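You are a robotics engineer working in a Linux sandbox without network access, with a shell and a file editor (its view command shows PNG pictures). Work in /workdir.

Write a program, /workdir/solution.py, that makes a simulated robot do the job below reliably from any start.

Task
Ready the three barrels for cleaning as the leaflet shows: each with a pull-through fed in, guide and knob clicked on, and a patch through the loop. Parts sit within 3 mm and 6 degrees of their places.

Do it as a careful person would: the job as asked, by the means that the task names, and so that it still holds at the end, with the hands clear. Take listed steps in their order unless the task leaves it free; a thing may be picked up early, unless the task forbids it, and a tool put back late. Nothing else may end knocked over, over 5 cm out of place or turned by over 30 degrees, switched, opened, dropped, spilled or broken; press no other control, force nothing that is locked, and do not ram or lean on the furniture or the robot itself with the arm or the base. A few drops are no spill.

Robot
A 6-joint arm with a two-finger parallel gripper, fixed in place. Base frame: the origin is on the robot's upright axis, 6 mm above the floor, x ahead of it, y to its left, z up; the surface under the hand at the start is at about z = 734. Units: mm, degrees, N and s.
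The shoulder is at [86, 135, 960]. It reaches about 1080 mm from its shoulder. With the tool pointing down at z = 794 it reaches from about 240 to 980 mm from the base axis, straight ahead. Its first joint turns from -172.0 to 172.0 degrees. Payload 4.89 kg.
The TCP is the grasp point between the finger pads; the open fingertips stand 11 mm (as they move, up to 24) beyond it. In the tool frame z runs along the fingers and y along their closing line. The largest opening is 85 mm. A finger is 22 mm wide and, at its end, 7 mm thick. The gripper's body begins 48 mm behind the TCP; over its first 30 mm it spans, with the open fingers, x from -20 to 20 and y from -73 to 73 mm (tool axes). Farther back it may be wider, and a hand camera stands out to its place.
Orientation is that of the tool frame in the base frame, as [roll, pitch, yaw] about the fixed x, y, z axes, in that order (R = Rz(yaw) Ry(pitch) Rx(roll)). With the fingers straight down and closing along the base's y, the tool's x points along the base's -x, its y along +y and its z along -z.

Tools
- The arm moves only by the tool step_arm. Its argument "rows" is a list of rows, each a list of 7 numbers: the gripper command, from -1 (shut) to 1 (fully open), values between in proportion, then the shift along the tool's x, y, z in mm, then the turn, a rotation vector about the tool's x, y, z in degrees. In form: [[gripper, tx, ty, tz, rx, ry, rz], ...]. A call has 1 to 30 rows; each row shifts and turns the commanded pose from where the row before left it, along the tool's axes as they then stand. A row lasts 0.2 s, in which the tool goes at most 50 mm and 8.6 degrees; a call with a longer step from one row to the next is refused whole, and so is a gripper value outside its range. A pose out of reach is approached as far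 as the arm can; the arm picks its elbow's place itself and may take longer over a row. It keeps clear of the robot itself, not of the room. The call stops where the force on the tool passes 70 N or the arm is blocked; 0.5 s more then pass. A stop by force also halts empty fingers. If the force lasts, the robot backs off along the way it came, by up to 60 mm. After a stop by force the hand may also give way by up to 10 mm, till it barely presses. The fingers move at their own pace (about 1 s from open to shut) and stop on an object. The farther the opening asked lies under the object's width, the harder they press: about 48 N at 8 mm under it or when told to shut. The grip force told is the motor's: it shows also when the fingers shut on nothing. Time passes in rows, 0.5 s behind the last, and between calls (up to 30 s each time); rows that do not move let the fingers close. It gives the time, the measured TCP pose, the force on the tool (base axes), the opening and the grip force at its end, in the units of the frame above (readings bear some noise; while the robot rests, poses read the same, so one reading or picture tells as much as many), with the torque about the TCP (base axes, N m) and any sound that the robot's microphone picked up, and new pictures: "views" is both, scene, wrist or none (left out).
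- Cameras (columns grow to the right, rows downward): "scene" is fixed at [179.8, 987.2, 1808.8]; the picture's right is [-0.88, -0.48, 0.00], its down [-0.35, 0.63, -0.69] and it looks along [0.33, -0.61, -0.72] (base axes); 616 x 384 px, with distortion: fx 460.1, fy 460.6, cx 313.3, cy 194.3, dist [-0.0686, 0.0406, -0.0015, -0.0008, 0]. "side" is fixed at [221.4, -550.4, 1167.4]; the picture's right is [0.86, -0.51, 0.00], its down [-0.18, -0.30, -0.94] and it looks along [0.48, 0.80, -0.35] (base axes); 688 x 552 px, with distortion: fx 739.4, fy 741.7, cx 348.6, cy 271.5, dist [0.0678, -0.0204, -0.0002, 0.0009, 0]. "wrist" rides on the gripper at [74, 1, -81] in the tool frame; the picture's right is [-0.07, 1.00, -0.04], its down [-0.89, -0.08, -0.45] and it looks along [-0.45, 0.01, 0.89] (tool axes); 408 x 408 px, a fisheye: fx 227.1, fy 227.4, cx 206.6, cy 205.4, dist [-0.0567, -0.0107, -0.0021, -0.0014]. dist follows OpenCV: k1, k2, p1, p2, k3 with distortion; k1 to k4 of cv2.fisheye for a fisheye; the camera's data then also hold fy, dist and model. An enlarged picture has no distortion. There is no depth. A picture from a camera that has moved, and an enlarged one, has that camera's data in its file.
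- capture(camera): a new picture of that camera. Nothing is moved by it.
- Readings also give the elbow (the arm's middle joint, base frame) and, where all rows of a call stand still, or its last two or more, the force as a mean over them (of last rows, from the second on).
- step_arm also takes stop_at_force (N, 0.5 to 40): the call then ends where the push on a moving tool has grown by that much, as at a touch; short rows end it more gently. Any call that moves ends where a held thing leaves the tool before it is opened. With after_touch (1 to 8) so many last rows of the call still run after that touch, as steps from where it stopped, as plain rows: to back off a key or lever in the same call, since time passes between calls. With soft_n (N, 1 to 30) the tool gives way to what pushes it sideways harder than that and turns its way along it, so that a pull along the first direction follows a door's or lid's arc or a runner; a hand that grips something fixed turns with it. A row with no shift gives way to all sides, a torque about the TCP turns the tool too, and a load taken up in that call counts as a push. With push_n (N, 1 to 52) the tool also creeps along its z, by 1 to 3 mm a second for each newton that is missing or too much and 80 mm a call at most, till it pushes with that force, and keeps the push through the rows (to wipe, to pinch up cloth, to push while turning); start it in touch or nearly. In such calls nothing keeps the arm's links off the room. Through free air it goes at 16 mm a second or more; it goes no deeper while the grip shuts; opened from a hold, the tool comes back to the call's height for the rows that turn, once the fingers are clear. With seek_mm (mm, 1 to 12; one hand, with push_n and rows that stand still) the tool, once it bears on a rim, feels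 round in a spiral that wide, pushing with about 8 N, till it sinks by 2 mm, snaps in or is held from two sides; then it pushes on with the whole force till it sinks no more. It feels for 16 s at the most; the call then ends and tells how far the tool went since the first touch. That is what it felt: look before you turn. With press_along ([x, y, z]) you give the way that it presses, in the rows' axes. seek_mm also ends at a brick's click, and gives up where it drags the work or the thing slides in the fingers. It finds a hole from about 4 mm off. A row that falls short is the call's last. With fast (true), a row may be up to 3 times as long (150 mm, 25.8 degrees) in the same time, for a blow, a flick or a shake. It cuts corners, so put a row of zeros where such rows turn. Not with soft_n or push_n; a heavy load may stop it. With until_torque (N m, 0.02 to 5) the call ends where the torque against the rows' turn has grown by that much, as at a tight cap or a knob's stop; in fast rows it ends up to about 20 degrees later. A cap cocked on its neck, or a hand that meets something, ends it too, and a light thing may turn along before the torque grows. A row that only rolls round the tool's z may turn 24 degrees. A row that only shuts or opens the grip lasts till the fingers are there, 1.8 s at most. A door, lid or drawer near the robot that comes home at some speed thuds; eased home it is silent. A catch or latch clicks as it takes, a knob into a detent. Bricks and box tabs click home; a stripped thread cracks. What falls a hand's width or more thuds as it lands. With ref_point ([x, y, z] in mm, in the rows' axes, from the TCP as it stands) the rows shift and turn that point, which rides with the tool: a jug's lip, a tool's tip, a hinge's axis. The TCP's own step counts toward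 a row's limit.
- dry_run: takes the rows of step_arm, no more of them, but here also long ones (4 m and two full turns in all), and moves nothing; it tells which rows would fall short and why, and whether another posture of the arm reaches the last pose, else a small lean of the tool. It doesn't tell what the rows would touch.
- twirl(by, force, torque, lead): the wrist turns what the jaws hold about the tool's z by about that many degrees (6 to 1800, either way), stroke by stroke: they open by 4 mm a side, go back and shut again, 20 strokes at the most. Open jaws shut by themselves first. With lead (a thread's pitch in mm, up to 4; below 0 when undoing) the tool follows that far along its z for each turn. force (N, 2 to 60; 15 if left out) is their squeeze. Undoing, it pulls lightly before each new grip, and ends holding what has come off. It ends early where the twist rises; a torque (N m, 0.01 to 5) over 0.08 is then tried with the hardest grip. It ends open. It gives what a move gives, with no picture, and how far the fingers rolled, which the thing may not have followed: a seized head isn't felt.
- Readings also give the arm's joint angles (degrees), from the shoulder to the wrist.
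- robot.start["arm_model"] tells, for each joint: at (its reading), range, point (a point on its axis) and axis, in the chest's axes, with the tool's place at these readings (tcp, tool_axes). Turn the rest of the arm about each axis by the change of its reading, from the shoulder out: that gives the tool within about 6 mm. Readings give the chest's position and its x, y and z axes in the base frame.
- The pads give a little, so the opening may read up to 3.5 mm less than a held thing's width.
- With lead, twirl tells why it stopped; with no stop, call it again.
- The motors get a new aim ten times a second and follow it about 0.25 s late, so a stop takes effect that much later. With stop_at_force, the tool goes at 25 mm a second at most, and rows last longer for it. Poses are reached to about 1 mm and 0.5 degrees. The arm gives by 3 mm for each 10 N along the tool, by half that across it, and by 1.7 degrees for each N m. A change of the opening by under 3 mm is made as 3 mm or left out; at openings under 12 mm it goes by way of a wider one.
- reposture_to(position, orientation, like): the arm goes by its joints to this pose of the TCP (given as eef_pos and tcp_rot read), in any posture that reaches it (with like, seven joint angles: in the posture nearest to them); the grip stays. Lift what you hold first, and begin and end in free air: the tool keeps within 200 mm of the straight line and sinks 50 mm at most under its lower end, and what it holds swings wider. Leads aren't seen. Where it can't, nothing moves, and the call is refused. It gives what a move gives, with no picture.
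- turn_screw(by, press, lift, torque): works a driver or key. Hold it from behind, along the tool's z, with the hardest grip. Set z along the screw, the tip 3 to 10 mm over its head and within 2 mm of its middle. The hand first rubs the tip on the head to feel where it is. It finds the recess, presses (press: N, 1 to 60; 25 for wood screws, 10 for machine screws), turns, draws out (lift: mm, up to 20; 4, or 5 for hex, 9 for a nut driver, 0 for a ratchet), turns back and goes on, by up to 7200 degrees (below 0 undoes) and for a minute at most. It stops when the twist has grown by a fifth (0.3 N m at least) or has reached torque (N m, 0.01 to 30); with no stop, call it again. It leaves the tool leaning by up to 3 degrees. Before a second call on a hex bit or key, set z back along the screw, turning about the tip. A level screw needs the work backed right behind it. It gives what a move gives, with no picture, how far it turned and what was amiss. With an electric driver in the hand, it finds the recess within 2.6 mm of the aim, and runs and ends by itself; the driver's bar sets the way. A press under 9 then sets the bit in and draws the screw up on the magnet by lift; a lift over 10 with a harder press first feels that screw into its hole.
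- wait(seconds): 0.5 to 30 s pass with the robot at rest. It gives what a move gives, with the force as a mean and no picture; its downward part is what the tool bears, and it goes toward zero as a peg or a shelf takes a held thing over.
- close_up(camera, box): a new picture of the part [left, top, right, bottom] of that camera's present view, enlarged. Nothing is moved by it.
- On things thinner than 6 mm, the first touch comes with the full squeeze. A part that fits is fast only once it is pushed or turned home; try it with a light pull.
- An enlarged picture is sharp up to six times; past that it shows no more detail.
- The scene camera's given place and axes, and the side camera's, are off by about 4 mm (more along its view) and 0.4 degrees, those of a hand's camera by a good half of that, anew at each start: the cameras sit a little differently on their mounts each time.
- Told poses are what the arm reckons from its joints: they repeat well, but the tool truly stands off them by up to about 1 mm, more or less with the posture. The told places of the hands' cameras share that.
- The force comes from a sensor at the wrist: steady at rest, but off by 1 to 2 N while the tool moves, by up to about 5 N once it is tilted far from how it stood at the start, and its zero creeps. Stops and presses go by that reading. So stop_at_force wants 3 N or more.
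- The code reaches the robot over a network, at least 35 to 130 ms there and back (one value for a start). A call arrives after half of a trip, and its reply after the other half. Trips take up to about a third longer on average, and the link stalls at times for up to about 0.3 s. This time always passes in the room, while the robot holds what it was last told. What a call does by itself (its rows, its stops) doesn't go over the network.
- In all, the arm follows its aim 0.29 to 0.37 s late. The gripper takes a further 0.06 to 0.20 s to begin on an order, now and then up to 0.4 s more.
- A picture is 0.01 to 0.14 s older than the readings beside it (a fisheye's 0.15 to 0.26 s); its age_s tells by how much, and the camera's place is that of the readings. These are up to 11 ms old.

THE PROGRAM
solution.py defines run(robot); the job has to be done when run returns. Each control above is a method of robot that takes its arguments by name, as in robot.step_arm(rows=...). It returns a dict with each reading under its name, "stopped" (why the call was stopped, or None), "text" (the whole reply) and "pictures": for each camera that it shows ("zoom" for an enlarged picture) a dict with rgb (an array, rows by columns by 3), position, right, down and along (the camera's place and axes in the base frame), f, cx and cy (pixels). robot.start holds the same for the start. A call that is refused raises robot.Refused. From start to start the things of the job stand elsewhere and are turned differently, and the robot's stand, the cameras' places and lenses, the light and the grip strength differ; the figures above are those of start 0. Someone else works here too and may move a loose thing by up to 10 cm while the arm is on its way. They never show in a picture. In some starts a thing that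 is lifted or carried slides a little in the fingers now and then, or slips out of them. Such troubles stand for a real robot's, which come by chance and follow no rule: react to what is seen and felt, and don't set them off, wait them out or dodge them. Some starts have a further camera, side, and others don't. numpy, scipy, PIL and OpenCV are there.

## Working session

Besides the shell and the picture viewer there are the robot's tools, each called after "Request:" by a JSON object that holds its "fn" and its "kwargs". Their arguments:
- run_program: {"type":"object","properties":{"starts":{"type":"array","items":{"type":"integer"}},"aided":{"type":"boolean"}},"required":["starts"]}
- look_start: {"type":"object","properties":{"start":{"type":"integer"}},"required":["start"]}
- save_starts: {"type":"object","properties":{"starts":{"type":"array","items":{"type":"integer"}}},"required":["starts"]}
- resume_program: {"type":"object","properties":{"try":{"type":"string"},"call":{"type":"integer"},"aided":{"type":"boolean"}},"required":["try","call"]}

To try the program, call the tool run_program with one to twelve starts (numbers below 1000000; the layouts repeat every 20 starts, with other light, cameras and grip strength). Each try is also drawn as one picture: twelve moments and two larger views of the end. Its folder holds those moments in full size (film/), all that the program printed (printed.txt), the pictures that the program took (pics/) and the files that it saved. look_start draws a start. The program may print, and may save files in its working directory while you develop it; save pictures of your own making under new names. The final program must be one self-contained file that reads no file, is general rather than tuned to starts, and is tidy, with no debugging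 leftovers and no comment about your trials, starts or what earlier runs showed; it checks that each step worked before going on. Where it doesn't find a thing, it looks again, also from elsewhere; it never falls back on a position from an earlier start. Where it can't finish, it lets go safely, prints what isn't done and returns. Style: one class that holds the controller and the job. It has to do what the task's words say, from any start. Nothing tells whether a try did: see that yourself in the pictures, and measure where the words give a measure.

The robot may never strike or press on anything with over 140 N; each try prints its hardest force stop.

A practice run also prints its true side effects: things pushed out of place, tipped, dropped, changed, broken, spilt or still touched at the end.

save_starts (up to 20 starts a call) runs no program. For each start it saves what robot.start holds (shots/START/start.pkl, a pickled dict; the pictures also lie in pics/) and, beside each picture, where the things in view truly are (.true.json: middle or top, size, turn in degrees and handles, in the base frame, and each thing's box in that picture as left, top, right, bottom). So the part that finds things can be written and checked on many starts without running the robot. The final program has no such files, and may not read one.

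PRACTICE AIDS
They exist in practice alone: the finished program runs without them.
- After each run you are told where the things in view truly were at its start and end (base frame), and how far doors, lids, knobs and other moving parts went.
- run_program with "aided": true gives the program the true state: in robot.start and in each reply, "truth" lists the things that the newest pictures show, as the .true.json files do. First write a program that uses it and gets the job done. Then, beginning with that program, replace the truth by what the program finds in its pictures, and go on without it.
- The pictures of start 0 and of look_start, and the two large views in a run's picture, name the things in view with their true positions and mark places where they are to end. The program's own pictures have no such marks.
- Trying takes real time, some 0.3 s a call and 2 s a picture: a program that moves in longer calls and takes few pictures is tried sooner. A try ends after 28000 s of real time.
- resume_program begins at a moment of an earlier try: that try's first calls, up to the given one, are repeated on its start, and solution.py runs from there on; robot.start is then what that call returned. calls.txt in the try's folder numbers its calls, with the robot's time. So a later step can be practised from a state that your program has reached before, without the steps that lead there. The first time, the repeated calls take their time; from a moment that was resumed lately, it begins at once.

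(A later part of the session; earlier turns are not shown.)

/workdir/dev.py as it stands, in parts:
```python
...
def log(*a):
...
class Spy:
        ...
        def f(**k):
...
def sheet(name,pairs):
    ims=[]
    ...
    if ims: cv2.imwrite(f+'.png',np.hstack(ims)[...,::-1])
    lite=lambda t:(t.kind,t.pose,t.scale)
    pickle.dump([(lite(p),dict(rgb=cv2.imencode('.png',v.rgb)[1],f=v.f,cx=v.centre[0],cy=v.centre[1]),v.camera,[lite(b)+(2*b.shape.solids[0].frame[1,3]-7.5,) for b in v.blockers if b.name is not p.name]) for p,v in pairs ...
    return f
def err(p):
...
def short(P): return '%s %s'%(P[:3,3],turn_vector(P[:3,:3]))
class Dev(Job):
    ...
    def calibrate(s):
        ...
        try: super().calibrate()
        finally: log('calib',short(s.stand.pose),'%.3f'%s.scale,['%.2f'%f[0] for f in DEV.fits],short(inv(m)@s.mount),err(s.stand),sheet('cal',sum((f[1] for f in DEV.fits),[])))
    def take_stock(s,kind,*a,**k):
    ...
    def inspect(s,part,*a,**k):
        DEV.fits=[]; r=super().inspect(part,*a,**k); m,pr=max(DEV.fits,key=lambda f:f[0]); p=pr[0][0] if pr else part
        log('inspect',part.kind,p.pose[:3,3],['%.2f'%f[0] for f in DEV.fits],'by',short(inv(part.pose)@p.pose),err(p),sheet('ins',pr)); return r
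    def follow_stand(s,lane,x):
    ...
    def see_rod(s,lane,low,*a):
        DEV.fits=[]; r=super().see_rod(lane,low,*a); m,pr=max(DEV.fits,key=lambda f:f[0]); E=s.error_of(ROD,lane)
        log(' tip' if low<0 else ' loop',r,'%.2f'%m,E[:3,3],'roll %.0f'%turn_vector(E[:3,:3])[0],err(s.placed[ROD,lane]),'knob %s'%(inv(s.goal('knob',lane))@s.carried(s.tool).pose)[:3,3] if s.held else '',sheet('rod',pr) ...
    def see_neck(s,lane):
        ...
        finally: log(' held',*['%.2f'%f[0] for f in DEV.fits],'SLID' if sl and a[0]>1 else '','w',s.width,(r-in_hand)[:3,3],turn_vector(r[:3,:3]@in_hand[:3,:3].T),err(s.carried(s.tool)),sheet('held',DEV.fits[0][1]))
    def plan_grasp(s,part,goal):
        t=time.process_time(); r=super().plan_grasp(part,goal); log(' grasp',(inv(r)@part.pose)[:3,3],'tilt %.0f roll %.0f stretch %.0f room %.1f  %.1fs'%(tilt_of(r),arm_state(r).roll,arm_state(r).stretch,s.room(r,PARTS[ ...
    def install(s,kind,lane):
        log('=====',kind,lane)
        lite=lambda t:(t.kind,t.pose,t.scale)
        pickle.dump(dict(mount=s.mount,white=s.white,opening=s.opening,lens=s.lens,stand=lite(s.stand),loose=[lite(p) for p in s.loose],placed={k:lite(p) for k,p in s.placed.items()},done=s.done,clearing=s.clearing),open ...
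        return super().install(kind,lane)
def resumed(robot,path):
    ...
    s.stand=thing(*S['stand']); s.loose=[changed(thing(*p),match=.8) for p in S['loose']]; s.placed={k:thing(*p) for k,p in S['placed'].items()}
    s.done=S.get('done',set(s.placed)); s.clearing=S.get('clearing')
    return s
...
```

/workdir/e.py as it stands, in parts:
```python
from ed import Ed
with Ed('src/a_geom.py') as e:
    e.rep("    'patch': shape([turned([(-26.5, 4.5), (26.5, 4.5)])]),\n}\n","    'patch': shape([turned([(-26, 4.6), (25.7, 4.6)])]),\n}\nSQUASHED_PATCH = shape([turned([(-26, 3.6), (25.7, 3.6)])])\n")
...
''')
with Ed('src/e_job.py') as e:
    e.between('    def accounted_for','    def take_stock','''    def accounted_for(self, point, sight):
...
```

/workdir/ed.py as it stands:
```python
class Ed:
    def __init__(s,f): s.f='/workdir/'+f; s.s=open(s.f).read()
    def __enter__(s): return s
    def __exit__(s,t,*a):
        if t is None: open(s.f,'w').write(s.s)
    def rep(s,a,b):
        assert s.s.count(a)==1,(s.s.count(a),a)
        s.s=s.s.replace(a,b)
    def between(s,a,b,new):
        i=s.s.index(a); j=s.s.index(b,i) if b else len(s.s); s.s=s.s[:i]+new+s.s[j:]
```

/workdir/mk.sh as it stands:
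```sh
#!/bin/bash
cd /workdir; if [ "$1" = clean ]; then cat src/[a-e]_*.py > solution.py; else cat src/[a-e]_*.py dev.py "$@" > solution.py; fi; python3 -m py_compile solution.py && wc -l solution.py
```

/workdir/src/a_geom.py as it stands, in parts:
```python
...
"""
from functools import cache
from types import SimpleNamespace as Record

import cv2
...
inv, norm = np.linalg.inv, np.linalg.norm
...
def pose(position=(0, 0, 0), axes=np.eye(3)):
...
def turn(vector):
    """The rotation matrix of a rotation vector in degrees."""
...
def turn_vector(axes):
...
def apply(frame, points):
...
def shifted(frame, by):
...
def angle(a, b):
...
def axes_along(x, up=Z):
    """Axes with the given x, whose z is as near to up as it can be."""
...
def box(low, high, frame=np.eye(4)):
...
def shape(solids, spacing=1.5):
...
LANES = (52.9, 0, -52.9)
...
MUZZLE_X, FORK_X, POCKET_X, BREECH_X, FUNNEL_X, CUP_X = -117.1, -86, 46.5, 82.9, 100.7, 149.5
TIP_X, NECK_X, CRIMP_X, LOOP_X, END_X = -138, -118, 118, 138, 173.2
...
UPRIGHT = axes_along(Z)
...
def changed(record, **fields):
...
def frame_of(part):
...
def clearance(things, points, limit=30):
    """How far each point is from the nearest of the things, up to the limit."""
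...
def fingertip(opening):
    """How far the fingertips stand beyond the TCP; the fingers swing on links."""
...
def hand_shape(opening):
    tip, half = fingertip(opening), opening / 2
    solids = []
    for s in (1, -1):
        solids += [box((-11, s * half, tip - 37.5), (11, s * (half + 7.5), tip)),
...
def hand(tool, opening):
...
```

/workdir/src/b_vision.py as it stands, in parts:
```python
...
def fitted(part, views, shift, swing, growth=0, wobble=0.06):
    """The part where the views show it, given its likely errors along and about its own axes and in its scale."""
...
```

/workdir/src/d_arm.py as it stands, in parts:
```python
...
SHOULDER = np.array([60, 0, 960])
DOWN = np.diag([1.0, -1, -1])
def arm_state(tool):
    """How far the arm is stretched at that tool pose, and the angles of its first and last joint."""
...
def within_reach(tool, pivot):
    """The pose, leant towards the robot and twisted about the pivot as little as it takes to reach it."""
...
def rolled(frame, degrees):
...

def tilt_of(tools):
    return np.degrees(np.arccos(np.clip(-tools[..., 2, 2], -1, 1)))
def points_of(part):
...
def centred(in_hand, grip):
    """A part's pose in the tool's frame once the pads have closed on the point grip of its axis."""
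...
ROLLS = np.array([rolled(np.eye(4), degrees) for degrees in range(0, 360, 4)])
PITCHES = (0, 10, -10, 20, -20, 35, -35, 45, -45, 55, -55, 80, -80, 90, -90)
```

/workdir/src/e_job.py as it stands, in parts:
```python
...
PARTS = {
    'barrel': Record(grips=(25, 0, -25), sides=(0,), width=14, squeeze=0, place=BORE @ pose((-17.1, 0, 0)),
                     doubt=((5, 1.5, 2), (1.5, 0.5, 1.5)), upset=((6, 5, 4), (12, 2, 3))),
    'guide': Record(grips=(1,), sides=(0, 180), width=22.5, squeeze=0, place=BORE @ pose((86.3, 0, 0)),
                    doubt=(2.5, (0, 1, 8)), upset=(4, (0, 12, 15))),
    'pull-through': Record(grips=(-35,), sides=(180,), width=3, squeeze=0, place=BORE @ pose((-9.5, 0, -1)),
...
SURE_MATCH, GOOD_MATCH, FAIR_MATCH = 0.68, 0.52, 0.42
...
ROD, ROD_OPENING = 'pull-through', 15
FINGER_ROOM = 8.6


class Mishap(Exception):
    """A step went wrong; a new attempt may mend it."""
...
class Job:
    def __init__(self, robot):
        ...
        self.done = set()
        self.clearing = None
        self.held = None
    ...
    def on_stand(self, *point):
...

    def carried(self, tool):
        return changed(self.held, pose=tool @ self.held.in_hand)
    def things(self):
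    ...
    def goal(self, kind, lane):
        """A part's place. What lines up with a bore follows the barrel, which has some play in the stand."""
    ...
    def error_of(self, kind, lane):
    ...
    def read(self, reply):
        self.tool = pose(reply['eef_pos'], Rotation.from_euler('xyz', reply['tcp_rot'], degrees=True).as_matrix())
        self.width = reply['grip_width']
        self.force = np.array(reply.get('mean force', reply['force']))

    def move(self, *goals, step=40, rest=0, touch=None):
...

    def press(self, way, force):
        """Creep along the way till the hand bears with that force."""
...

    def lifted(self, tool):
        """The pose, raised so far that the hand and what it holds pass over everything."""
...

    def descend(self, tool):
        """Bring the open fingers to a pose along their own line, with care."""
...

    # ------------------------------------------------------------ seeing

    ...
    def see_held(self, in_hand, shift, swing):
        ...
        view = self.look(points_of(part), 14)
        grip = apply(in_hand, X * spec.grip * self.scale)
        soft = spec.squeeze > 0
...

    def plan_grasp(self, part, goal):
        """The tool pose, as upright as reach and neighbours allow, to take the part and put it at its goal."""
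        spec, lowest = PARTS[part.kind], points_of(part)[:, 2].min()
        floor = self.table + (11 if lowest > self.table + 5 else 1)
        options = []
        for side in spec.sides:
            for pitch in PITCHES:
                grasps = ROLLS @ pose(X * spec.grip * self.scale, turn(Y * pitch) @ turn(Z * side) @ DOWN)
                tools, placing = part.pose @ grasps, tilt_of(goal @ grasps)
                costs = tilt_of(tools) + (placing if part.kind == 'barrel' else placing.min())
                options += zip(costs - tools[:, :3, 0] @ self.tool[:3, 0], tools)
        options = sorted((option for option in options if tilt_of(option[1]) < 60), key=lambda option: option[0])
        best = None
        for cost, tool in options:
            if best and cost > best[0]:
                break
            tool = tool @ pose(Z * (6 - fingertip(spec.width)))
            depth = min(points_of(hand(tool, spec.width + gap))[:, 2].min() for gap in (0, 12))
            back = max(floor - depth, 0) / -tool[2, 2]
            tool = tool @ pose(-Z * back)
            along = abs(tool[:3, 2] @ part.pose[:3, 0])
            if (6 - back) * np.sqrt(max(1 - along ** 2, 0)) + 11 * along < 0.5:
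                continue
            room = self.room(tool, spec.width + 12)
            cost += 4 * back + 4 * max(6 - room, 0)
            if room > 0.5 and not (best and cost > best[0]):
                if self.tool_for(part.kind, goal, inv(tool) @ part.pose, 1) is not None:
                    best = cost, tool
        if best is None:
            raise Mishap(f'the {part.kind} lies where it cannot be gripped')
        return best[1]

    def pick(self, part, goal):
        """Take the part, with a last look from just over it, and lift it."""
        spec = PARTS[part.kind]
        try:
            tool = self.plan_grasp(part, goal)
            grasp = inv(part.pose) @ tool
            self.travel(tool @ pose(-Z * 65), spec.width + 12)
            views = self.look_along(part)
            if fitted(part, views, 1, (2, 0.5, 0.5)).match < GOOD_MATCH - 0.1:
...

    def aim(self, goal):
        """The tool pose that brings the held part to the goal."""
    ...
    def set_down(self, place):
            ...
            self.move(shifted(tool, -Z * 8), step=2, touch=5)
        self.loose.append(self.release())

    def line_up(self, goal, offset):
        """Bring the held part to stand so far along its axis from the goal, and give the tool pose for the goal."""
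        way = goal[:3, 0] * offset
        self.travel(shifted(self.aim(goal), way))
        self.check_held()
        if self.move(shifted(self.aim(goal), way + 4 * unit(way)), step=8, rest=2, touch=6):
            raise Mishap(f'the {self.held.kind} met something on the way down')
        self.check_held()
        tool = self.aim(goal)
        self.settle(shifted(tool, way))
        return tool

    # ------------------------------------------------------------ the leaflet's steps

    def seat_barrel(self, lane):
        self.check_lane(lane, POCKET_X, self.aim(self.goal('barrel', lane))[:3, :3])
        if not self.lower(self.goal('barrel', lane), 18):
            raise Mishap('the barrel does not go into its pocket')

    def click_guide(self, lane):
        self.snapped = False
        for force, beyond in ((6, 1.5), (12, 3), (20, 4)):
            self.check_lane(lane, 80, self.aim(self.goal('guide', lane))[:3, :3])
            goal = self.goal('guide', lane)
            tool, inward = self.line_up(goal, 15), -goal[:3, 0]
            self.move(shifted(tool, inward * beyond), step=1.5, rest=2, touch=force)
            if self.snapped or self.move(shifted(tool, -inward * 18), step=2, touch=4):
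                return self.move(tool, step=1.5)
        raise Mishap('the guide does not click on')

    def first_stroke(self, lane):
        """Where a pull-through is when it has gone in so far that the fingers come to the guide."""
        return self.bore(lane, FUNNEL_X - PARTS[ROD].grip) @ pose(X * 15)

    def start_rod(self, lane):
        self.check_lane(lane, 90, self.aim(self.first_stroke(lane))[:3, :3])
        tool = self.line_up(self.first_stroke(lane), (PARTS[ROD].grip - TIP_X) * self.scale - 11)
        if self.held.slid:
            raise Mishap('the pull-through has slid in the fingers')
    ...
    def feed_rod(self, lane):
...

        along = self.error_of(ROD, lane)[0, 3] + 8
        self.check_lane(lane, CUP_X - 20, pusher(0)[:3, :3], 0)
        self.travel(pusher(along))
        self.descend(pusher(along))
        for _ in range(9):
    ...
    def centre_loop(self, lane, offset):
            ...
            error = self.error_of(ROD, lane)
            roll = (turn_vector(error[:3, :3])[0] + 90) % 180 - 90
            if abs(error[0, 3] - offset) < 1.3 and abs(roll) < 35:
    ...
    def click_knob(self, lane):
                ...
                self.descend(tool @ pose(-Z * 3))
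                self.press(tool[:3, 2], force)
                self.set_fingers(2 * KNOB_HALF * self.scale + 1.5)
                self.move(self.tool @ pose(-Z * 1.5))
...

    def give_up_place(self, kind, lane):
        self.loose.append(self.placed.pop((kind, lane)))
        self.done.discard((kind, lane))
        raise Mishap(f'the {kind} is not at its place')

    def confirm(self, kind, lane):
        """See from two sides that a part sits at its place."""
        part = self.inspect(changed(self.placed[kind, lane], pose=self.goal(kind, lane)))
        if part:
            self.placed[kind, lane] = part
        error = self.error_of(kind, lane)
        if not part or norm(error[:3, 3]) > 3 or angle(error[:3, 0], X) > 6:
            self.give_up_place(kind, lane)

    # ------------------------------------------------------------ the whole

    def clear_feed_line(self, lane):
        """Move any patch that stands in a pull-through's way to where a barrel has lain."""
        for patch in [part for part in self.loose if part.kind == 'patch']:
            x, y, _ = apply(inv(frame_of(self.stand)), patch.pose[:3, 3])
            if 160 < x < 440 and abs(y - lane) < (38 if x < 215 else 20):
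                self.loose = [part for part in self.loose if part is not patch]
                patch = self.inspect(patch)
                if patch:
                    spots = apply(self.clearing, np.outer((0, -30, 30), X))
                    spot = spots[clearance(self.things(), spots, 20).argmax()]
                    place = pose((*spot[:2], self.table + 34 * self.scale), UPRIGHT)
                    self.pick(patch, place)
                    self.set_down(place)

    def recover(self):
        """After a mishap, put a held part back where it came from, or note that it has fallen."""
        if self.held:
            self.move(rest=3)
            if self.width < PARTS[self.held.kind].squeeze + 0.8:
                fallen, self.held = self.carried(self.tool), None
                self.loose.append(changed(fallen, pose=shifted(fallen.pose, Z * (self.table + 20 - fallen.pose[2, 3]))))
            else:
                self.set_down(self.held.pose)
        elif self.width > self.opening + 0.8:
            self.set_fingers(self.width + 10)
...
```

```bash
cd /workdir && cat > e1.py <<'EOF'
from ed import Ed
with Ed('src/a_geom.py') as e:
    e.rep("from functools import cache\n","from functools import cache\nfrom itertools import product\n")
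    e.rep("""    tip, half = fingertip(opening), opening / 2
    solids = []
""","""    \"\"\"The camera and the two fingers with their links.\"\"\"
    tip, half = fingertip(opening), opening / 2
    solids = [box((58, -25, -122), (108, 25, -78))]
""")
with Ed('src/d_arm.py') as e:
    e.rep("""def tilt_of(""","""def roll_of(frame):
    return np.degrees(np.arctan2(frame[2, 1], frame[2, 2]))


def tilt_of(""")
with Ed('src/e_job.py') as e:
    e.rep("FINGER_ROOM = 8.6\n","""FINGER_ROOM = 8.6
# How a barrel can rest aslant in the mouth of a pocket: its roll, and the offset and height of its axis there.
CRADLES = ((45, 6.9, 46.5), (60, 6.7, 45.4), (90, 4, 46.3), (120, 4, 50))
""")
    e.rep("""        self.width = reply['grip_width']
""","""        self.width = reply['grip_width']
        self.gripping = self.width > 1.2 and reply['grip_force'] > 1
""")
    e.between("    def press(self","    def lifted(",'''    def press(self, force, limit):
        """Creep along the fingers, no farther than the limit, till they bear with that force. Tells whether they do."""
        self.move(rest=3)
        start, free = self.tool, self.force
        for _ in range(20):
            missing = force - (free - self.force) @ start[:3, 2]
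            if missing < 0.6 or (inv(start) @ self.tool)[2, 3] > limit:
                break
            self.move(self.tool @ pose(Z * np.clip(0.4 * missing, 0.6, 1)), rest=3)
        return missing < 0.6

''')
    e.between("    def descend(","    # ------------------------------------------------------------ seeing",'''    def descend(self, tool, spare=0):
        """Bring the open fingers to a pose along their own line, or till they touch with that much to spare."""
        if not self.move(tool @ pose(-Z * 40), tool, step=8, touch=8):
            self.settle(tool)
        elif (inv(self.tool) @ tool)[2, 3] < spare:
            self.move(self.tool @ pose(-Z * 2))
        else:
            self.move(tool @ pose(-Z * 45), step=15)
            raise Mishap('the fingers met something on their way')

''')
    e.rep("grip = apply(in_hand, X * spec.grip * self.scale)","grip = apply(in_hand, X * part.grip)")
    e.between("    def plan_grasp(","    def aim(",'''    def plan_grasp(self, part, goal):
        """The grasp, as upright as reach and neighbours allow, that takes the part to its goal; None if there is none."""
        spec, lowest = PARTS[part.kind], points_of(part)[:, 2].min()
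        floor = min(self.table + 11, lowest + 0.5)
        options = []
        for grip, side, pitch in product(spec.grips, spec.sides, PITCHES):
            grasps = ROLLS @ pose(X * grip * self.scale, turn(Y * pitch) @ turn(Z * side) @ DOWN)
            tools, placing = part.pose @ grasps, tilt_of(goal @ grasps)
            placing = placing if part.kind == 'barrel' else placing.min()
            costs = tilt_of(tools) + placing + abs(grip - spec.grips[0]) / 2 - tools[:, :3, 0] @ self.tool[:3, 0]
            usable = np.maximum(tilt_of(tools), placing) < 60
            options += [(cost, grip * self.scale, tool) for cost, tool in zip(costs[usable], tools[usable])]
        best = None
        for (cost, grip, tool), gap in product(sorted(options, key=lambda option: option[0]), (12, 7)):
            if best and cost > best.cost:
                break
            tool, opening = tool @ pose(Z * (6 - fingertip(spec.width))), spec.width * self.scale + gap
            depth = min(points_of(hand(tool, width))[:, 2].min() for width in (spec.width, opening))
            back = max(floor - depth, 0) / -tool[2, 2]
            tool = tool @ pose(-Z * back)
            along = abs(tool[:3, 2] @ part.pose[:3, 0])
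            if (6 - back) * np.sqrt(max(1 - along ** 2, 0)) + 11 * along < 0.5 or (tool @ self.mount)[2, 3] < floor + 55:
                continue
            room = self.room(tool, opening)
            cost += 4 * back + 4 * max(6 - room, 0) + 3 * (12 - gap)
            if room > 0.5 and not (best and cost > best.cost):
                if self.tool_for(part.kind, goal, inv(tool) @ part.pose, 1) is not None:
                    best = Record(cost=cost, on_part=inv(part.pose) @ tool, grip=grip, opening=opening, back=back)
        return best

    def pick(self, part, grasp):
        """Take the part, with a last look from just over it, and lift it. Near the ground the fingers feel for that."""
        spec = PARTS[part.kind]
        self.travel(part.pose @ grasp.on_part @ pose(-Z * 65), grasp.opening)
        views = self.look_along(part)
        if views and fitted(part, views, 1, (2, 0.5, 0.5)).match < FAIR_MATCH:
            raise Mishap(f'the {part.kind} has moved')
        part = fitted(part, views + part.views, 0.7, (part.kind == 'barrel', 0.3, 0.5))
        tool = part.pose @ grasp.on_part
        if grasp.back > 3:
            self.descend(tool @ pose(-Z * 2.5))
            if self.press(3, grasp.back):
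                self.move(self.tool @ pose(Z * (fingertip(grasp.opening) - fingertip(spec.width) - 1.3)))
        else:
            self.descend(tool, 3.5 - grasp.back)
        self.set_fingers(spec.squeeze)
        if not (self.gripping and -4 < self.width - spec.width * self.scale < 2):
            raise Mishap(f'the fingers missed the {part.kind}')
        self.held = changed(part, in_hand=centred(inv(self.tool) @ part.pose, grasp.grip), grip=grasp.grip, slid=False)
        self.held.in_hand, _ = self.see_held(self.held.in_hand, 0.4, 0.25)
        self.move(shifted(self.tool, Z * 25), step=8)

    def release(self):
        """Open the fingers a little, and draw them off the part."""
        part, self.held = self.carried(self.tool), None
        self.set_fingers(self.width + 12)
        self.move(self.tool @ pose(-Z * 30), step=15)
        return part

''')
    e.rep("""        self.loose.append(self.release())

""",'''        self.loose.append(self.release())

    def free_spot(self, height):
        """A point that high over the barrels' rack, which is empty once they are in the stand."""
        spots = apply(self.clearing, list(product((-20, 20), (0, -35, 35), [0])))
        return np.array([*spots[clearance(self.things(), spots).argmax(), :2], self.table + 9 + height * self.scale])

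    def lay_open(self, part):
        """Take a short part by its ends, since something is in the way at its sides, and lay it in the open."""
        axes = axes_along(np.cross(part.pose[:3, 0], Z)) @ DOWN
        length, radius = 2 * (part.shape.high[:2] - 1) * self.scale * (1, 0.5)
        offset = pose(((0, 8, -8)[part.rank % 3], 0, 1.5 - fingertip(length)))
        tool = max((pose(part.pose[:3, 3], axes) @ offset @ pose(axes=turn(Z * side)) for side in (0, 180)),
                   key=lambda tool: -abs(arm_state(tool).roll))
        if self.room(tool, length + 10) < 0:
            raise Mishap(f'the {part.kind} lies where it cannot be gripped')
        self.travel(tool, length + 10)
        self.descend(tool, 2)
        self.set_fingers(length - 4)
        if not self.gripping:
            raise Mishap(f'the fingers missed the {part.kind}')
        self.held = changed(part, in_hand=inv(self.tool) @ part.pose, rank=-1)
        self.set_down(pose(self.free_spot(radius), axes_along(part.pose[:3, 0] * (1, 1, 0))))

    def right_barrel(self, barrel):
        """Rest a barrel aslant in the nearest pocket, where it lies on its side and one grip cannot turn it up."""
        lane, roll = self.lanes()[-1], abs(roll_of(barrel.pose))
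        in_pocket = norm(barrel.pose[:3, 3] - self.goal('barrel', lane)[:3, 3]) < 15
        for (lean, offset, height), side in product(CRADLES, (1, -1)):
            block, fork = self.on_stand(POCKET_X, lane - side * offset, height), self.on_stand(FORK_X, lane, 44.2)
            rest = rolled(pose(block, axes_along(block - fork)), side * lean)
            rest = rest @ pose(X * (PARTS['barrel'].place[0, 3] - POCKET_X) * self.scale)
            grasp = self.plan_grasp(barrel, rest) if lean < roll + (-8 if in_pocket else 50) else None
            if grasp:
                self.pick(barrel, grasp)
                self.check_lane(lane, POCKET_X, self.aim(rest)[:3, :3])
                if not self.lower(rest, 16):
                    break
                return self.loose.append(changed(self.release(), rank=-1))
        raise Mishap('the barrel cannot be turned up')

    def fetch(self, kind, goal):
        """Pick up a part of that kind in such a way that it can be put at the goal."""
        for _ in range(5):
            part = self.find(kind)
            if kind == 'patch' and part.pose[2, 0] < 0:
                part.pose = part.pose @ pose(axes=turn(Z * 180))
            short_and_level = part.shape.high[0] < 30 and abs(part.pose[2, 0]) < 0.45
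            try:
                grasp = self.plan_grasp(part, goal)
                if grasp and not (short_and_level and part.rank >= 2):
                    return self.pick(part, grasp)
                if kind == 'barrel':
                    self.right_barrel(part)
                elif short_and_level:
                    self.lay_open(part)
                else:
                    raise Mishap(f'the {kind} lies where it cannot be gripped')
            except Mishap:
                if not self.held:
                    self.loose.append(changed(part, rank=max(part.rank, 0) + 1))
                raise
        raise Mishap(f'the {kind} does not come to lie so that it can be gripped')

''')
    e.rep("FUNNEL_X - PARTS[ROD].grip)","FUNNEL_X - PARTS[ROD].grips[0])")
    e.rep("(PARTS[ROD].grip - TIP_X) * self.scale - 11","self.held.grip - TIP_X * self.scale - 11")
    e.rep("""                self.press(tool[:3, 2], force)
""","""                if not self.press(force, 9):
                    raise Mishap('the finger does not find the pull-through')
""")
    e.rep("roll = (turn_vector(error[:3, :3])[0] + 90) % 180 - 90","roll = (roll_of(error) + 90) % 180 - 90")
    e.rep("""    def carried(self""","""    def lanes(self):
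        \"\"\"The lanes in the order of work: the farthest first, so that the hand need not reach over finished ones.\"\"\"
        return sorted(LANES, key=lambda lane: -norm(self.on_stand(0, lane, 0) - SHOULDER))

    def carried(self""")
    e.between("    def give_up_place(",None,'''    def give_up_place(self, kind, lane):
        self.loose.append(changed(self.placed.pop((kind, lane)), rank=-1))
        self.done.discard((kind, lane))
        raise Mishap(f'the {kind} is not at its place')

    def confirm(self, kind, lane):
        """See from two sides that a part sits at its place."""
        part = self.inspect(changed(self.placed[kind, lane], pose=self.goal(kind, lane), sight=Z), FAIR_MATCH)
        if part:
            self.placed[kind, lane] = part
        error = self.error_of(kind, lane)
        askew = norm(turn_vector(error[:3, :3])) if kind == 'barrel' else angle(error[:3, 0], X)
        if not part or norm(error[:3, 3]) > 3 or askew > 6:
            self.give_up_place(kind, lane)

    # ------------------------------------------------------------ the whole

    def get_bearings(self):
        self.stand, self.loose, told = None, [], self.mount
        views = self.find_stand()
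        self.calibrate()
        views = [changed(view, camera=view.camera @ inv(told) @ self.mount) for view in views]
        for kind in PARTS:
            self.take_stock(kind, views)

    def clear_feed_line(self, lane):
        """Move any patch that stands in a pull-through's way to where the barrels have lain."""
        for patch in [part for part in self.loose if part.kind == 'patch']:
            x, y, z = apply(inv(frame_of(self.stand)), patch.pose[:3, 3])
            if 160 < x < 440 and abs(y - lane) < (38 if x < 215 else 26) and z > 20:
                self.loose = [part for part in self.loose if part is not patch]
                patch, place = self.inspect(patch), pose(self.free_spot(25.8), UPRIGHT)
                grasp = patch and self.plan_grasp(patch, place)
                if grasp:
                    self.pick(patch, grasp)
                    self.set_down(place)

    def install(self, kind, lane):
        """Fetch a part, put it in its lane and finish it there."""
        put, finish = {'barrel': (self.seat_barrel, None), 'guide': (self.click_guide, None),
                       ROD: (self.start_rod, self.feed_rod), 'knob': (self.hang_knob, self.click_knob),
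                       'patch': (self.insert_patch, None)}[kind]
        if (kind, lane) not in self.placed:
            if kind == ROD:
                self.clear_feed_line(lane)
            if kind == 'patch' or (kind == 'knob' and self.error_of(ROD, lane)[0, 3] > 2):
                self.feed_rod(lane)
            self.fetch(kind, self.first_stroke(lane) if kind == ROD else self.goal(kind, lane))
            if kind == 'barrel':
                self.clearing.append(self.held.pose)
            put(lane)
            self.placed[kind, lane] = self.release()
        if finish:
            finish(lane)
        if kind != ROD:
            self.confirm(kind, lane)
        self.done.add((kind, lane))

    def free_hand(self):
        """Put a held part back where it came from, or note that it has fallen; let go of anything else."""
        self.move(rest=3)
        if self.held and self.gripping:
            self.set_down(self.held.pose)
        elif self.held:
            fallen = self.carried(self.tool).pose
            self.loose.append(changed(self.held, pose=shifted(fallen, Z * (self.held.pose - fallen)[2, 3]), sight=Z, rank=-1))
            self.held = None
        elif self.gripping:
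            self.set_fingers(min(self.width + 12, 85))

    def attempt(self, times, step, *arguments):
        """Do a step, anew after each mishap. Tells whether it got done."""
        for count in range(times):
            try:
                if count or self.held or self.gripping:
                    self.free_hand()
                step(*arguments)
                return True
            except (Mishap, self.robot.Refused) as mishap:
                self.report(mishap)
            except Failure as failure:
                self.report(failure)
                break
        return False

    def report(self, mishap):
        print(f'Mishap: {mishap}.')

    def withdraw(self):
        self.travel(within_reach(shifted(self.lifted(self.tool), Z * 100), self.tool[:3, 3]), 85)

    def assemble(self):
        lanes = self.lanes()
        for kind in PARTS:
            for lane in 2 * lanes:
                if (kind, lane) not in self.done:
                    self.attempt(6, self.install, kind, lane)
            lanes = [lane for lane in lanes if (kind, lane) in self.done]

    def run(self):
        if self.attempt(3, self.get_bearings):
            self.assemble()
        self.attempt(3, self.withdraw)
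        for kind in PARTS:
            missing = sum((kind, lane) not in self.done for lane in LANES)
            if missing:
                print(f'Not done: {kind} in {missing} of the {len(LANES)} lanes.')


def run(robot):
    Job(robot).run()
''')
    e.rep("""        along = self.error_of(ROD, lane)[0, 3] + 8
""","""        along = self.error_of(ROD, lane)[0, 3] + 8
        if along < 20:
            return self.centre_loop(lane, 0)
""")
    e.rep("self.clearing = None","self.clearing = []")
    e.rep("""        spots = apply(self.clearing, list(product((-20, 20), (0, -35, 35), [0])))
""","""        spots = np.vstack([apply(lain, [-20 * X, 25 * X]) for lain in self.clearing])
""")
with Ed('dev.py') as e:
    e.between("    def plan_grasp(","        lite=lambda t:(t.kind,t.pose,t.scale)\n        pickle.dump(dict(mount",'''    def plan_grasp(s,part,goal):
        t=time.process_time(); g=super().plan_grasp(part,goal)
        if g is None: log(' no grasp for roll %.0f -> %.0f  %.1fs'%(roll_of(part.pose),roll_of(goal),time.process_time()-t)); return g
        r=part.pose@g.on_part; log(' grasp',(inv(r)@part.pose)[:3,3],'tilt %.0f j6 %.0f room %.1f open %.0f back %.1f roll %.0f -> %.0f  %.1fs'%(tilt_of(r),arm_state(r).roll,s.room(r,g.opening),g.opening,g.back,roll_of(part.pose),roll_of(goal),time.process_time()-t)); return g
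    def install(s,kind,lane):
        log('=====',kind,lane)
''')
    e.rep("s.clearing=S.get('clearing')","c=S.get('clearing'); s.clearing=c if isinstance(c,list) else [] if c is None else [c]")
    e.rep("['%.2f'%f[0] for f in DEV.fits],short(inv(m)@s.mount),err(s.stand),sheet('cal',sum((f[1] for f in DEV.fits),[])))","'%.2f %.2f'%(DEV.fits[0][0],max(f[0] for f in DEV.fits[1:])),short(inv(m)@s.mount),err(s.stand),sheet('cal',DEV.fits[0][1]+max(DEV.fits[1:],key=lambda f:f[0])[1]))")
    e.rep("p=pr[0][0] if pr else part\n        log('inspect',part.kind,p.pose[:3,3],['%.2f'%f[0] for f in DEV.fits],","p=r or (pr[0][0] if pr else part)\n        log('inspect',part.kind,p.pose[:3,3],'%.2f/%d'%(r.match if r else -m,len(DEV.fits)),")
    e.rep("%turn_vector(E[:3,:3])[0]","%roll_of(E)")
    e.rep("v.camera,[lite(b)+(2*b.shape.solids[0].frame[1,3]-7.5,)","v.camera,[lite(b)+(2*b.shape.solids[b.kind=='hand'].frame[1,3]-7.5,)")
EOF
python3 e1.py; ls runs/035_start4[478]/state*|grep -E "state(9|10|11)[0-9]\.|state[0-9][0-9]\."; cat > x.py <<'EOF'
def main(robot):
    import glob
    p=np.array(robot.start['eef_pos']); 
    for d in ('035_start44','035_start47','035_start48'):
        if any(str(robot.start['eef_pos']) in l for l in open('/workdir/runs/%s/moves.txt'%d)): break
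    n=max(n for n in (int(f.split('state')[1][:-4]) for f in glob.glob('/workdir/runs/%s/state*'%d)) if n<112)
    s=resumed(robot,'%s/state%d.pkl'%(d,n)); s.opening=0
    s.attempt(6,s.install,'barrel',s.lanes()[-1]); s.withdraw()
EOF
./mk.sh x.py
```

```text
runs/035_start44/state25.pkl
runs/035_start44/state61.pkl
runs/035_start44/state99.pkl
runs/035_start47/state25.pkl
runs/035_start47/state61.pkl
runs/035_start47/state97.pkl
runs/035_start48/state25.pkl
runs/035_start48/state62.pkl
runs/035_start48/state98.pkl
1564 solution.py
```

Request:
{"fn": "resume_program", "kwargs": {"try": "035_start47", "call": 114, "aided": true}}

```text
start 47: the program ran to its end; ended at 532 s after 135 calls; force stops 0; side effects: none; picture: runs/039_start47/film.png
truly, at the start (base frame, mm): cleaning stand middle [792.0, 200.0, 767.0], turned -98.0 degrees; pistol barrel middle [693.0, 515.0, 766.0], turned -101.0 degrees; pull-through middle [570.0, 216.0, 766.0], turned 173.0 degrees; rolled patch middle [569.0, -44.0, 777.0], turned 18.0 degrees; pistol barrel middle [743.0, 505.0, 766.0], turned -101.0 degrees; pull-through middle [599.0, 212.0, 766.0], turned 173.0 degrees; rolled patch middle [551.0, -58.0, 777.0], turned -71.0 degrees; pistol barrel middle [793.0, 495.0, 766.0], turned -101.0 degrees; pull-through middle [629.0, 208.0, 766.0], turned -7.0 degrees; rolled patch middle [549.0, -99.0, 777.0], turned 18.0 degrees; bore guide middle [734.0, -81.0, 761.0], turned -87.0 degrees; pull knob middle [610.0, 576.0, 762.0], turned 180.0 degrees; bore guide middle [788.0, -77.0, 761.0], turned -87.0 degrees; pull knob middle [611.0, 519.0, 763.0], turned 73.0 degrees; bore guide middle [842.0, -74.0, 761.0], turned -87.0 degrees; pull knob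 middle [612.0, 462.0, 762.0], turned 180.0 degrees
truly, at the end (base frame, mm): cleaning stand middle [792.0, 200.0, 767.0], turned -98.0 degrees; pistol barrel middle [844.0, 210.0, 782.0], turned -98.0 degrees; pull-through middle [570.0, 216.0, 766.0], turned 173.0 degrees; rolled patch middle [569.0, -44.0, 777.0], turned 18.0 degrees; pistol barrel middle [794.0, 217.0, 782.0], turned -98.0 degrees; pull-through middle [599.0, 212.0, 766.0], turned 173.0 degrees; rolled patch middle [551.0, -58.0, 777.0], turned -71.0 degrees; pistol barrel middle [794.0, 496.0, 765.0], turned -179.0 degrees; pull-through middle [629.0, 208.0, 766.0], turned -7.0 degrees; rolled patch middle [549.0, -99.0, 777.0], turned 18.0 degrees; bore guide middle [734.0, -81.0, 761.0], turned -87.0 degrees; pull knob middle [610.0, 576.0, 762.0], turned 180.0 degrees; bore guide middle [788.0, -77.0, 761.0], turned -87.0 degrees; pull knob middle [611.0, 519.0, 763.0], turned 73.0 degrees; bore guide middle [842.0, -74.0, 761.0], turned -87.0 degrees; pull knob middle [612.0, 462.0, 762.0], turned 180.0 degrees
134 no barrel is to be seen
calls 135 pics 86 real 438 cpu 236
```

Request:
{"fn": "resume_program", "kwargs": {"try": "035_start48", "call": 112, "aided": true}}

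```text
start 48: the program ran to its end; ended at 275 s after 70 calls; force stops 0; side effects: none; picture: runs/040_start48/film.png
truly, at the start (base frame, mm): cleaning stand middle [837.0, 244.0, 769.0], turned -86.0 degrees; pistol barrel middle [794.0, 541.0, 767.0], turned -93.0 degrees; pull-through middle [645.0, 253.0, 768.0], turned -174.0 degrees; rolled patch middle [792.0, -31.0, 778.0], turned 31.0 degrees; pistol barrel middle [844.0, 538.0, 767.0], turned -93.0 degrees; pull-through middle [675.0, 256.0, 768.0], turned 6.0 degrees; rolled patch middle [739.0, -58.0, 778.0], turned 137.0 degrees; pistol barrel middle [894.0, 535.0, 767.0], turned -93.0 degrees; pull-through middle [704.0, 259.0, 768.0], turned 6.0 degrees; rolled patch middle [746.0, -88.0, 778.0], turned 83.0 degrees; bore guide middle [859.0, 4.0, 763.0], turned -96.0 degrees; pull knob middle [641.0, 576.0, 764.0], turned -167.0 degrees; bore guide middle [916.0, 23.0, 763.0], turned -95.0 degrees; pull knob middle [653.0, 519.0, 764.0], turned -162.0 degrees; bore guide middle [968.0, -7.0, 763.0], turned 24.0 degrees; pull knob middle [669.0, 450.0, 764.0], turned -167.0 degrees
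truly, at the end (base frame, mm): cleaning stand middle [837.0, 244.0, 769.0], turned -86.0 degrees; pistol barrel middle [885.0, 265.0, 784.0], turned -86.0 degrees; pull-through middle [645.0, 253.0, 768.0], turned -174.0 degrees; rolled patch middle [792.0, -31.0, 778.0], turned 31.0 degrees; pistol barrel middle [835.0, 261.0, 784.0], turned -86.0 degrees; pull-through middle [675.0, 256.0, 768.0], turned 6.0 degrees; rolled patch middle [739.0, -58.0, 778.0], turned 137.0 degrees; pistol barrel middle [786.0, 257.0, 784.0], turned -85.0 degrees; pull-through middle [704.0, 259.0, 768.0], turned 6.0 degrees; rolled patch middle [746.0, -88.0, 778.0], turned 83.0 degrees; bore guide middle [859.0, 4.0, 763.0], turned -96.0 degrees; pull knob middle [641.0, 576.0, 764.0], turned -167.0 degrees; bore guide middle [916.0, 23.0, 763.0], turned -95.0 degrees; pull knob middle [653.0, 519.0, 764.0], turned -162.0 degrees; bore guide middle [968.0, -7.0, 763.0], turned 24.0 degrees; pull knob middle [669.0, 450.0, 764.0], turned -167.0 degrees
calls 70 pics 26 real 110 cpu 13
```

```bash
cd /workdir/runs && cut -c1-140 039*/log.txt | head -50; cut -c1-140 040*/log.txt | head -50
```

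```text
  0    0 ===== barrel -52.9
  6  161 inspect barrel [894.7 578.5 761.7] -0.18/56 by [-41.4  -1.5  -9.5] [  -2.7 -129.  -125. ] err [96.  82.8 -3.2] d001_ins
  8  174 stock barrel [817.7 481.9 770.2] 0.82
 20  204 inspect barrel [807.3 485.2 768.8] -0.64/112 by [-3.   4.4 -9.7] [ 0.4 -0.7 -0.5] err [  8.7 -10.8   5. ] d002_ins
 22  215 stock barrel [821.4 480.  762.3] 0.74
 34  241 inspect barrel [807.  485.3 768.4] -0.62/112 by [ -4.8  -2.  -15.7] [ 0.5 -2.8  3.1] err [  8.4 -10.8   4.6] d003_ins
 36  253 stock barrel [818.3 481.  771. ] 0.77
 48  282 inspect barrel [807.2 485.  768.7] -0.63/112 by [ -3.7   5.2 -10.3] [-0.2 -0.6  0.2] err [  8.6 -11.    4.8] d004_ins
 50  294 stock barrel [818.5 480.8 771.2] 0.80
 62  323 inspect barrel [807.6 485.  768.5] -0.63/112 by [-3.9  5.8 -9.8] [ 0.6 -0.6  0.2] err [  9.  -11.    4.6] d005_ins
 64  334 stock barrel [817.1 481.5 771.3] 0.75
 76  362 inspect barrel [807.2 485.1 768.8] -0.63/112 by [-3.2 10.3  0. ] [60.9 -2.8  0.2] err [  8.7 -10.9   5. ] d006_ins
 78  374 stock barrel [825.  478.8 758. ] 0.79
 90  402 inspect barrel [807.3 484.1 766.1] -0.49/112 by [ -4.   -3.2 -19.5] [123.6  -1.1   5.2] err [ 14.9 -11.7  -3.4] d007_ins
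 92  414 stock barrel [814.1 475.7 769.5] 0.80
104  438 inspect barrel [807.1 485.1 768.8] -0.62/112 by [-9.2  3.1 -6.6] [ 1.5 -0.7  0.7] err [  8.5 -10.9   5. ] d008_ins
106  448 stock barrel [818.1 480.9 771.8] 0.76
118  475 inspect barrel [807.3 485.1 768.6] -0.64/112 by [-3.8  5.9 -9.7] [-0.2 -0.7  0.3] err [  8.8 -10.9   4.8] d009_ins
120  486 stock barrel [816.9 481.  771.7] 0.77
132  513 inspect barrel [807.5 485.  768.6] -0.64/112 by [-3.4 -1.  10.1] [152.1  -1.2  -2.3] err [  8.9 -11.1   4.8] d010_ins
134  524 stock barrel [821.4 480.3 762.8] 0.74
134  524 MISHAP no barrel is to be seen
  0    0 ===== barrel -52.9
  7  172 inspect barrel [898.9 537.6 767.5] 0.84/56 by [-0.7  4.9 -3.9] [-92.8  -0.1   6.5] err [ 0.2  1.5 -0.3] d001_ins
  7  172  no grasp for roll -92 -> 0  0.0s
  7  172  no grasp for roll -92 -> 45  0.0s
  7  172  no grasp for roll -92 -> -45  0.1s
  7  172  no grasp for roll -92 -> 60  0.0s
  7  172  grasp [-23.3   0.   22.3] tilt 21 j6 -69 room 10.0 open 25 back 0.0 roll -92 -> -60  0.0s
 16  196  held 0.83  w 13.3 [ 0.3 -0.1 -1. ] [ 2.6  0.3 -0.3] err [ 0.4  1.6 -0.3] d002_held
 20  202  lane True 0.72 0.38 0.32 [0.1 0.4 0. ] [0.  0.  0.1] d003_lane
 22  205  held 0.78  w 13.3 [ 0.2 -0.2 -0.5] [ 0.2  0.2 -0. ] err [0.5 1.5 0.9] d004_held
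 24  208  held 0.74  w 13.3 [ 0.2 -0.  -0.3] [-0.2  0.2  0.1] err [0.2 1.3 0.1] d005_held
 30  215  held 0.75  w 13.3 [ 0.2 -0.1 -0.8] [ 1.2  0.  -0.3] err [ 0.8  1.3 -0.2] d006_held
 39  228 inspect barrel [789.7 258.8 788.9] 0.83/2 by [-0.1  0.2 -0.3] [-0.6 -0.3 -0.1] err [ 0.7  1.3 -0.5] d007_ins
 39  228  grasp [-23.6   0.   18.2] tilt 25 j6 -89 room 6.4 open 25 back 0.0 roll -61 -> 0  0.0s
 48  245  held 0.75  w 12.9 [-0.  -0.3  0.1] [ 0.7 -0.1  0. ] err [ 0.2  1.2 -0.2] d008_held
 52  250  lane True 0.76 0.39 0.34 [0.2 0.1 0. ] [0.  0.  0.1] d009_lane
 54  252  held 0.81  w 12.9 [-0.  -0.1 -0.6] [ 0.4 -0.4  0. ] err [0.8 1.1 0.8] d010_held
 56  255  held 0.83  w 12.9 [ 0.  -0.1 -0.5] [ 0.1 -0.3  0.1] err [0.  1.3 0.4] d011_held
 60  260  held 0.83  w 12.9 [ 0.1 -0.1 -0.4] [-0.3 -0.   0.1] err [0.1 1.4 0.6] d012_held
 69  272 inspect barrel [785.8 258.2 788.3] 0.82/2 by [ 0.2 -0.4 -0. ] [-0.2  0.   0.2] err [-0.2  1.2 -0.4] d013_ins
 69  272 AT barrel -52.9 [ 0.2 -0.4 -0. ] [-0.2  0.   0.2]
```

```bash
cd /workdir && ls && wc -l src/*.py dev.py x.py && cat x.py && cat mk.sh && ls runs | tail -20
```

```text
__pycache__
base.py
cal.pkl
calib.py
det.py
dev.py
dims.py
e.py
e1.py
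ed.py
mk.sh
mont.py
off.py
pics
runs
shots
solution.py
src
start0
t.py
t1.py
t2.py
tools.py
v
x.py
x0.npy
  216 src/a_geom.py
  141 src/b_vision.py
  136 src/c_search.py
   88 src/d_arm.py
  872 src/e_job.py
  103 dev.py
    8 x.py
 1564 total
def main(robot):
    import glob
    p=np.array(robot.start['eef_pos']); 
    for d in ('035_start44','035_start47','035_start48'):
        if any(str(robot.start['eef_pos']) in l for l in open('/workdir/runs/%s/moves.txt'%d)): break
    n=max(n for n in (int(f.split('state')[1][:-4]) for f in glob.glob('/workdir/runs/%s/state*'%d)) if n<112)
    s=resumed(robot,'%s/state%d.pkl'%(d,n)); s.opening=0
    s.attempt(6,s.install,'barrel',s.lanes()[-1]); s.withdraw()
#!/bin/bash
cd /workdir; if [ "$1" = clean ]; then cat src/[a-e]_*.py > solution.py; else cat src/[a-e]_*.py dev.py "$@" > solution.py; fi; python3 -m py_compile solution.py && wc -l solution.py
034_start26
035_start40
035_start41
035_start42
035_start43
035_start44
035_start45
035_start46
035_start47
035_start48
035_start49
036_start41
037_start41
038_start40
038_start43
038_start45
038_start47
038_start49
039_start47
040_start48
```

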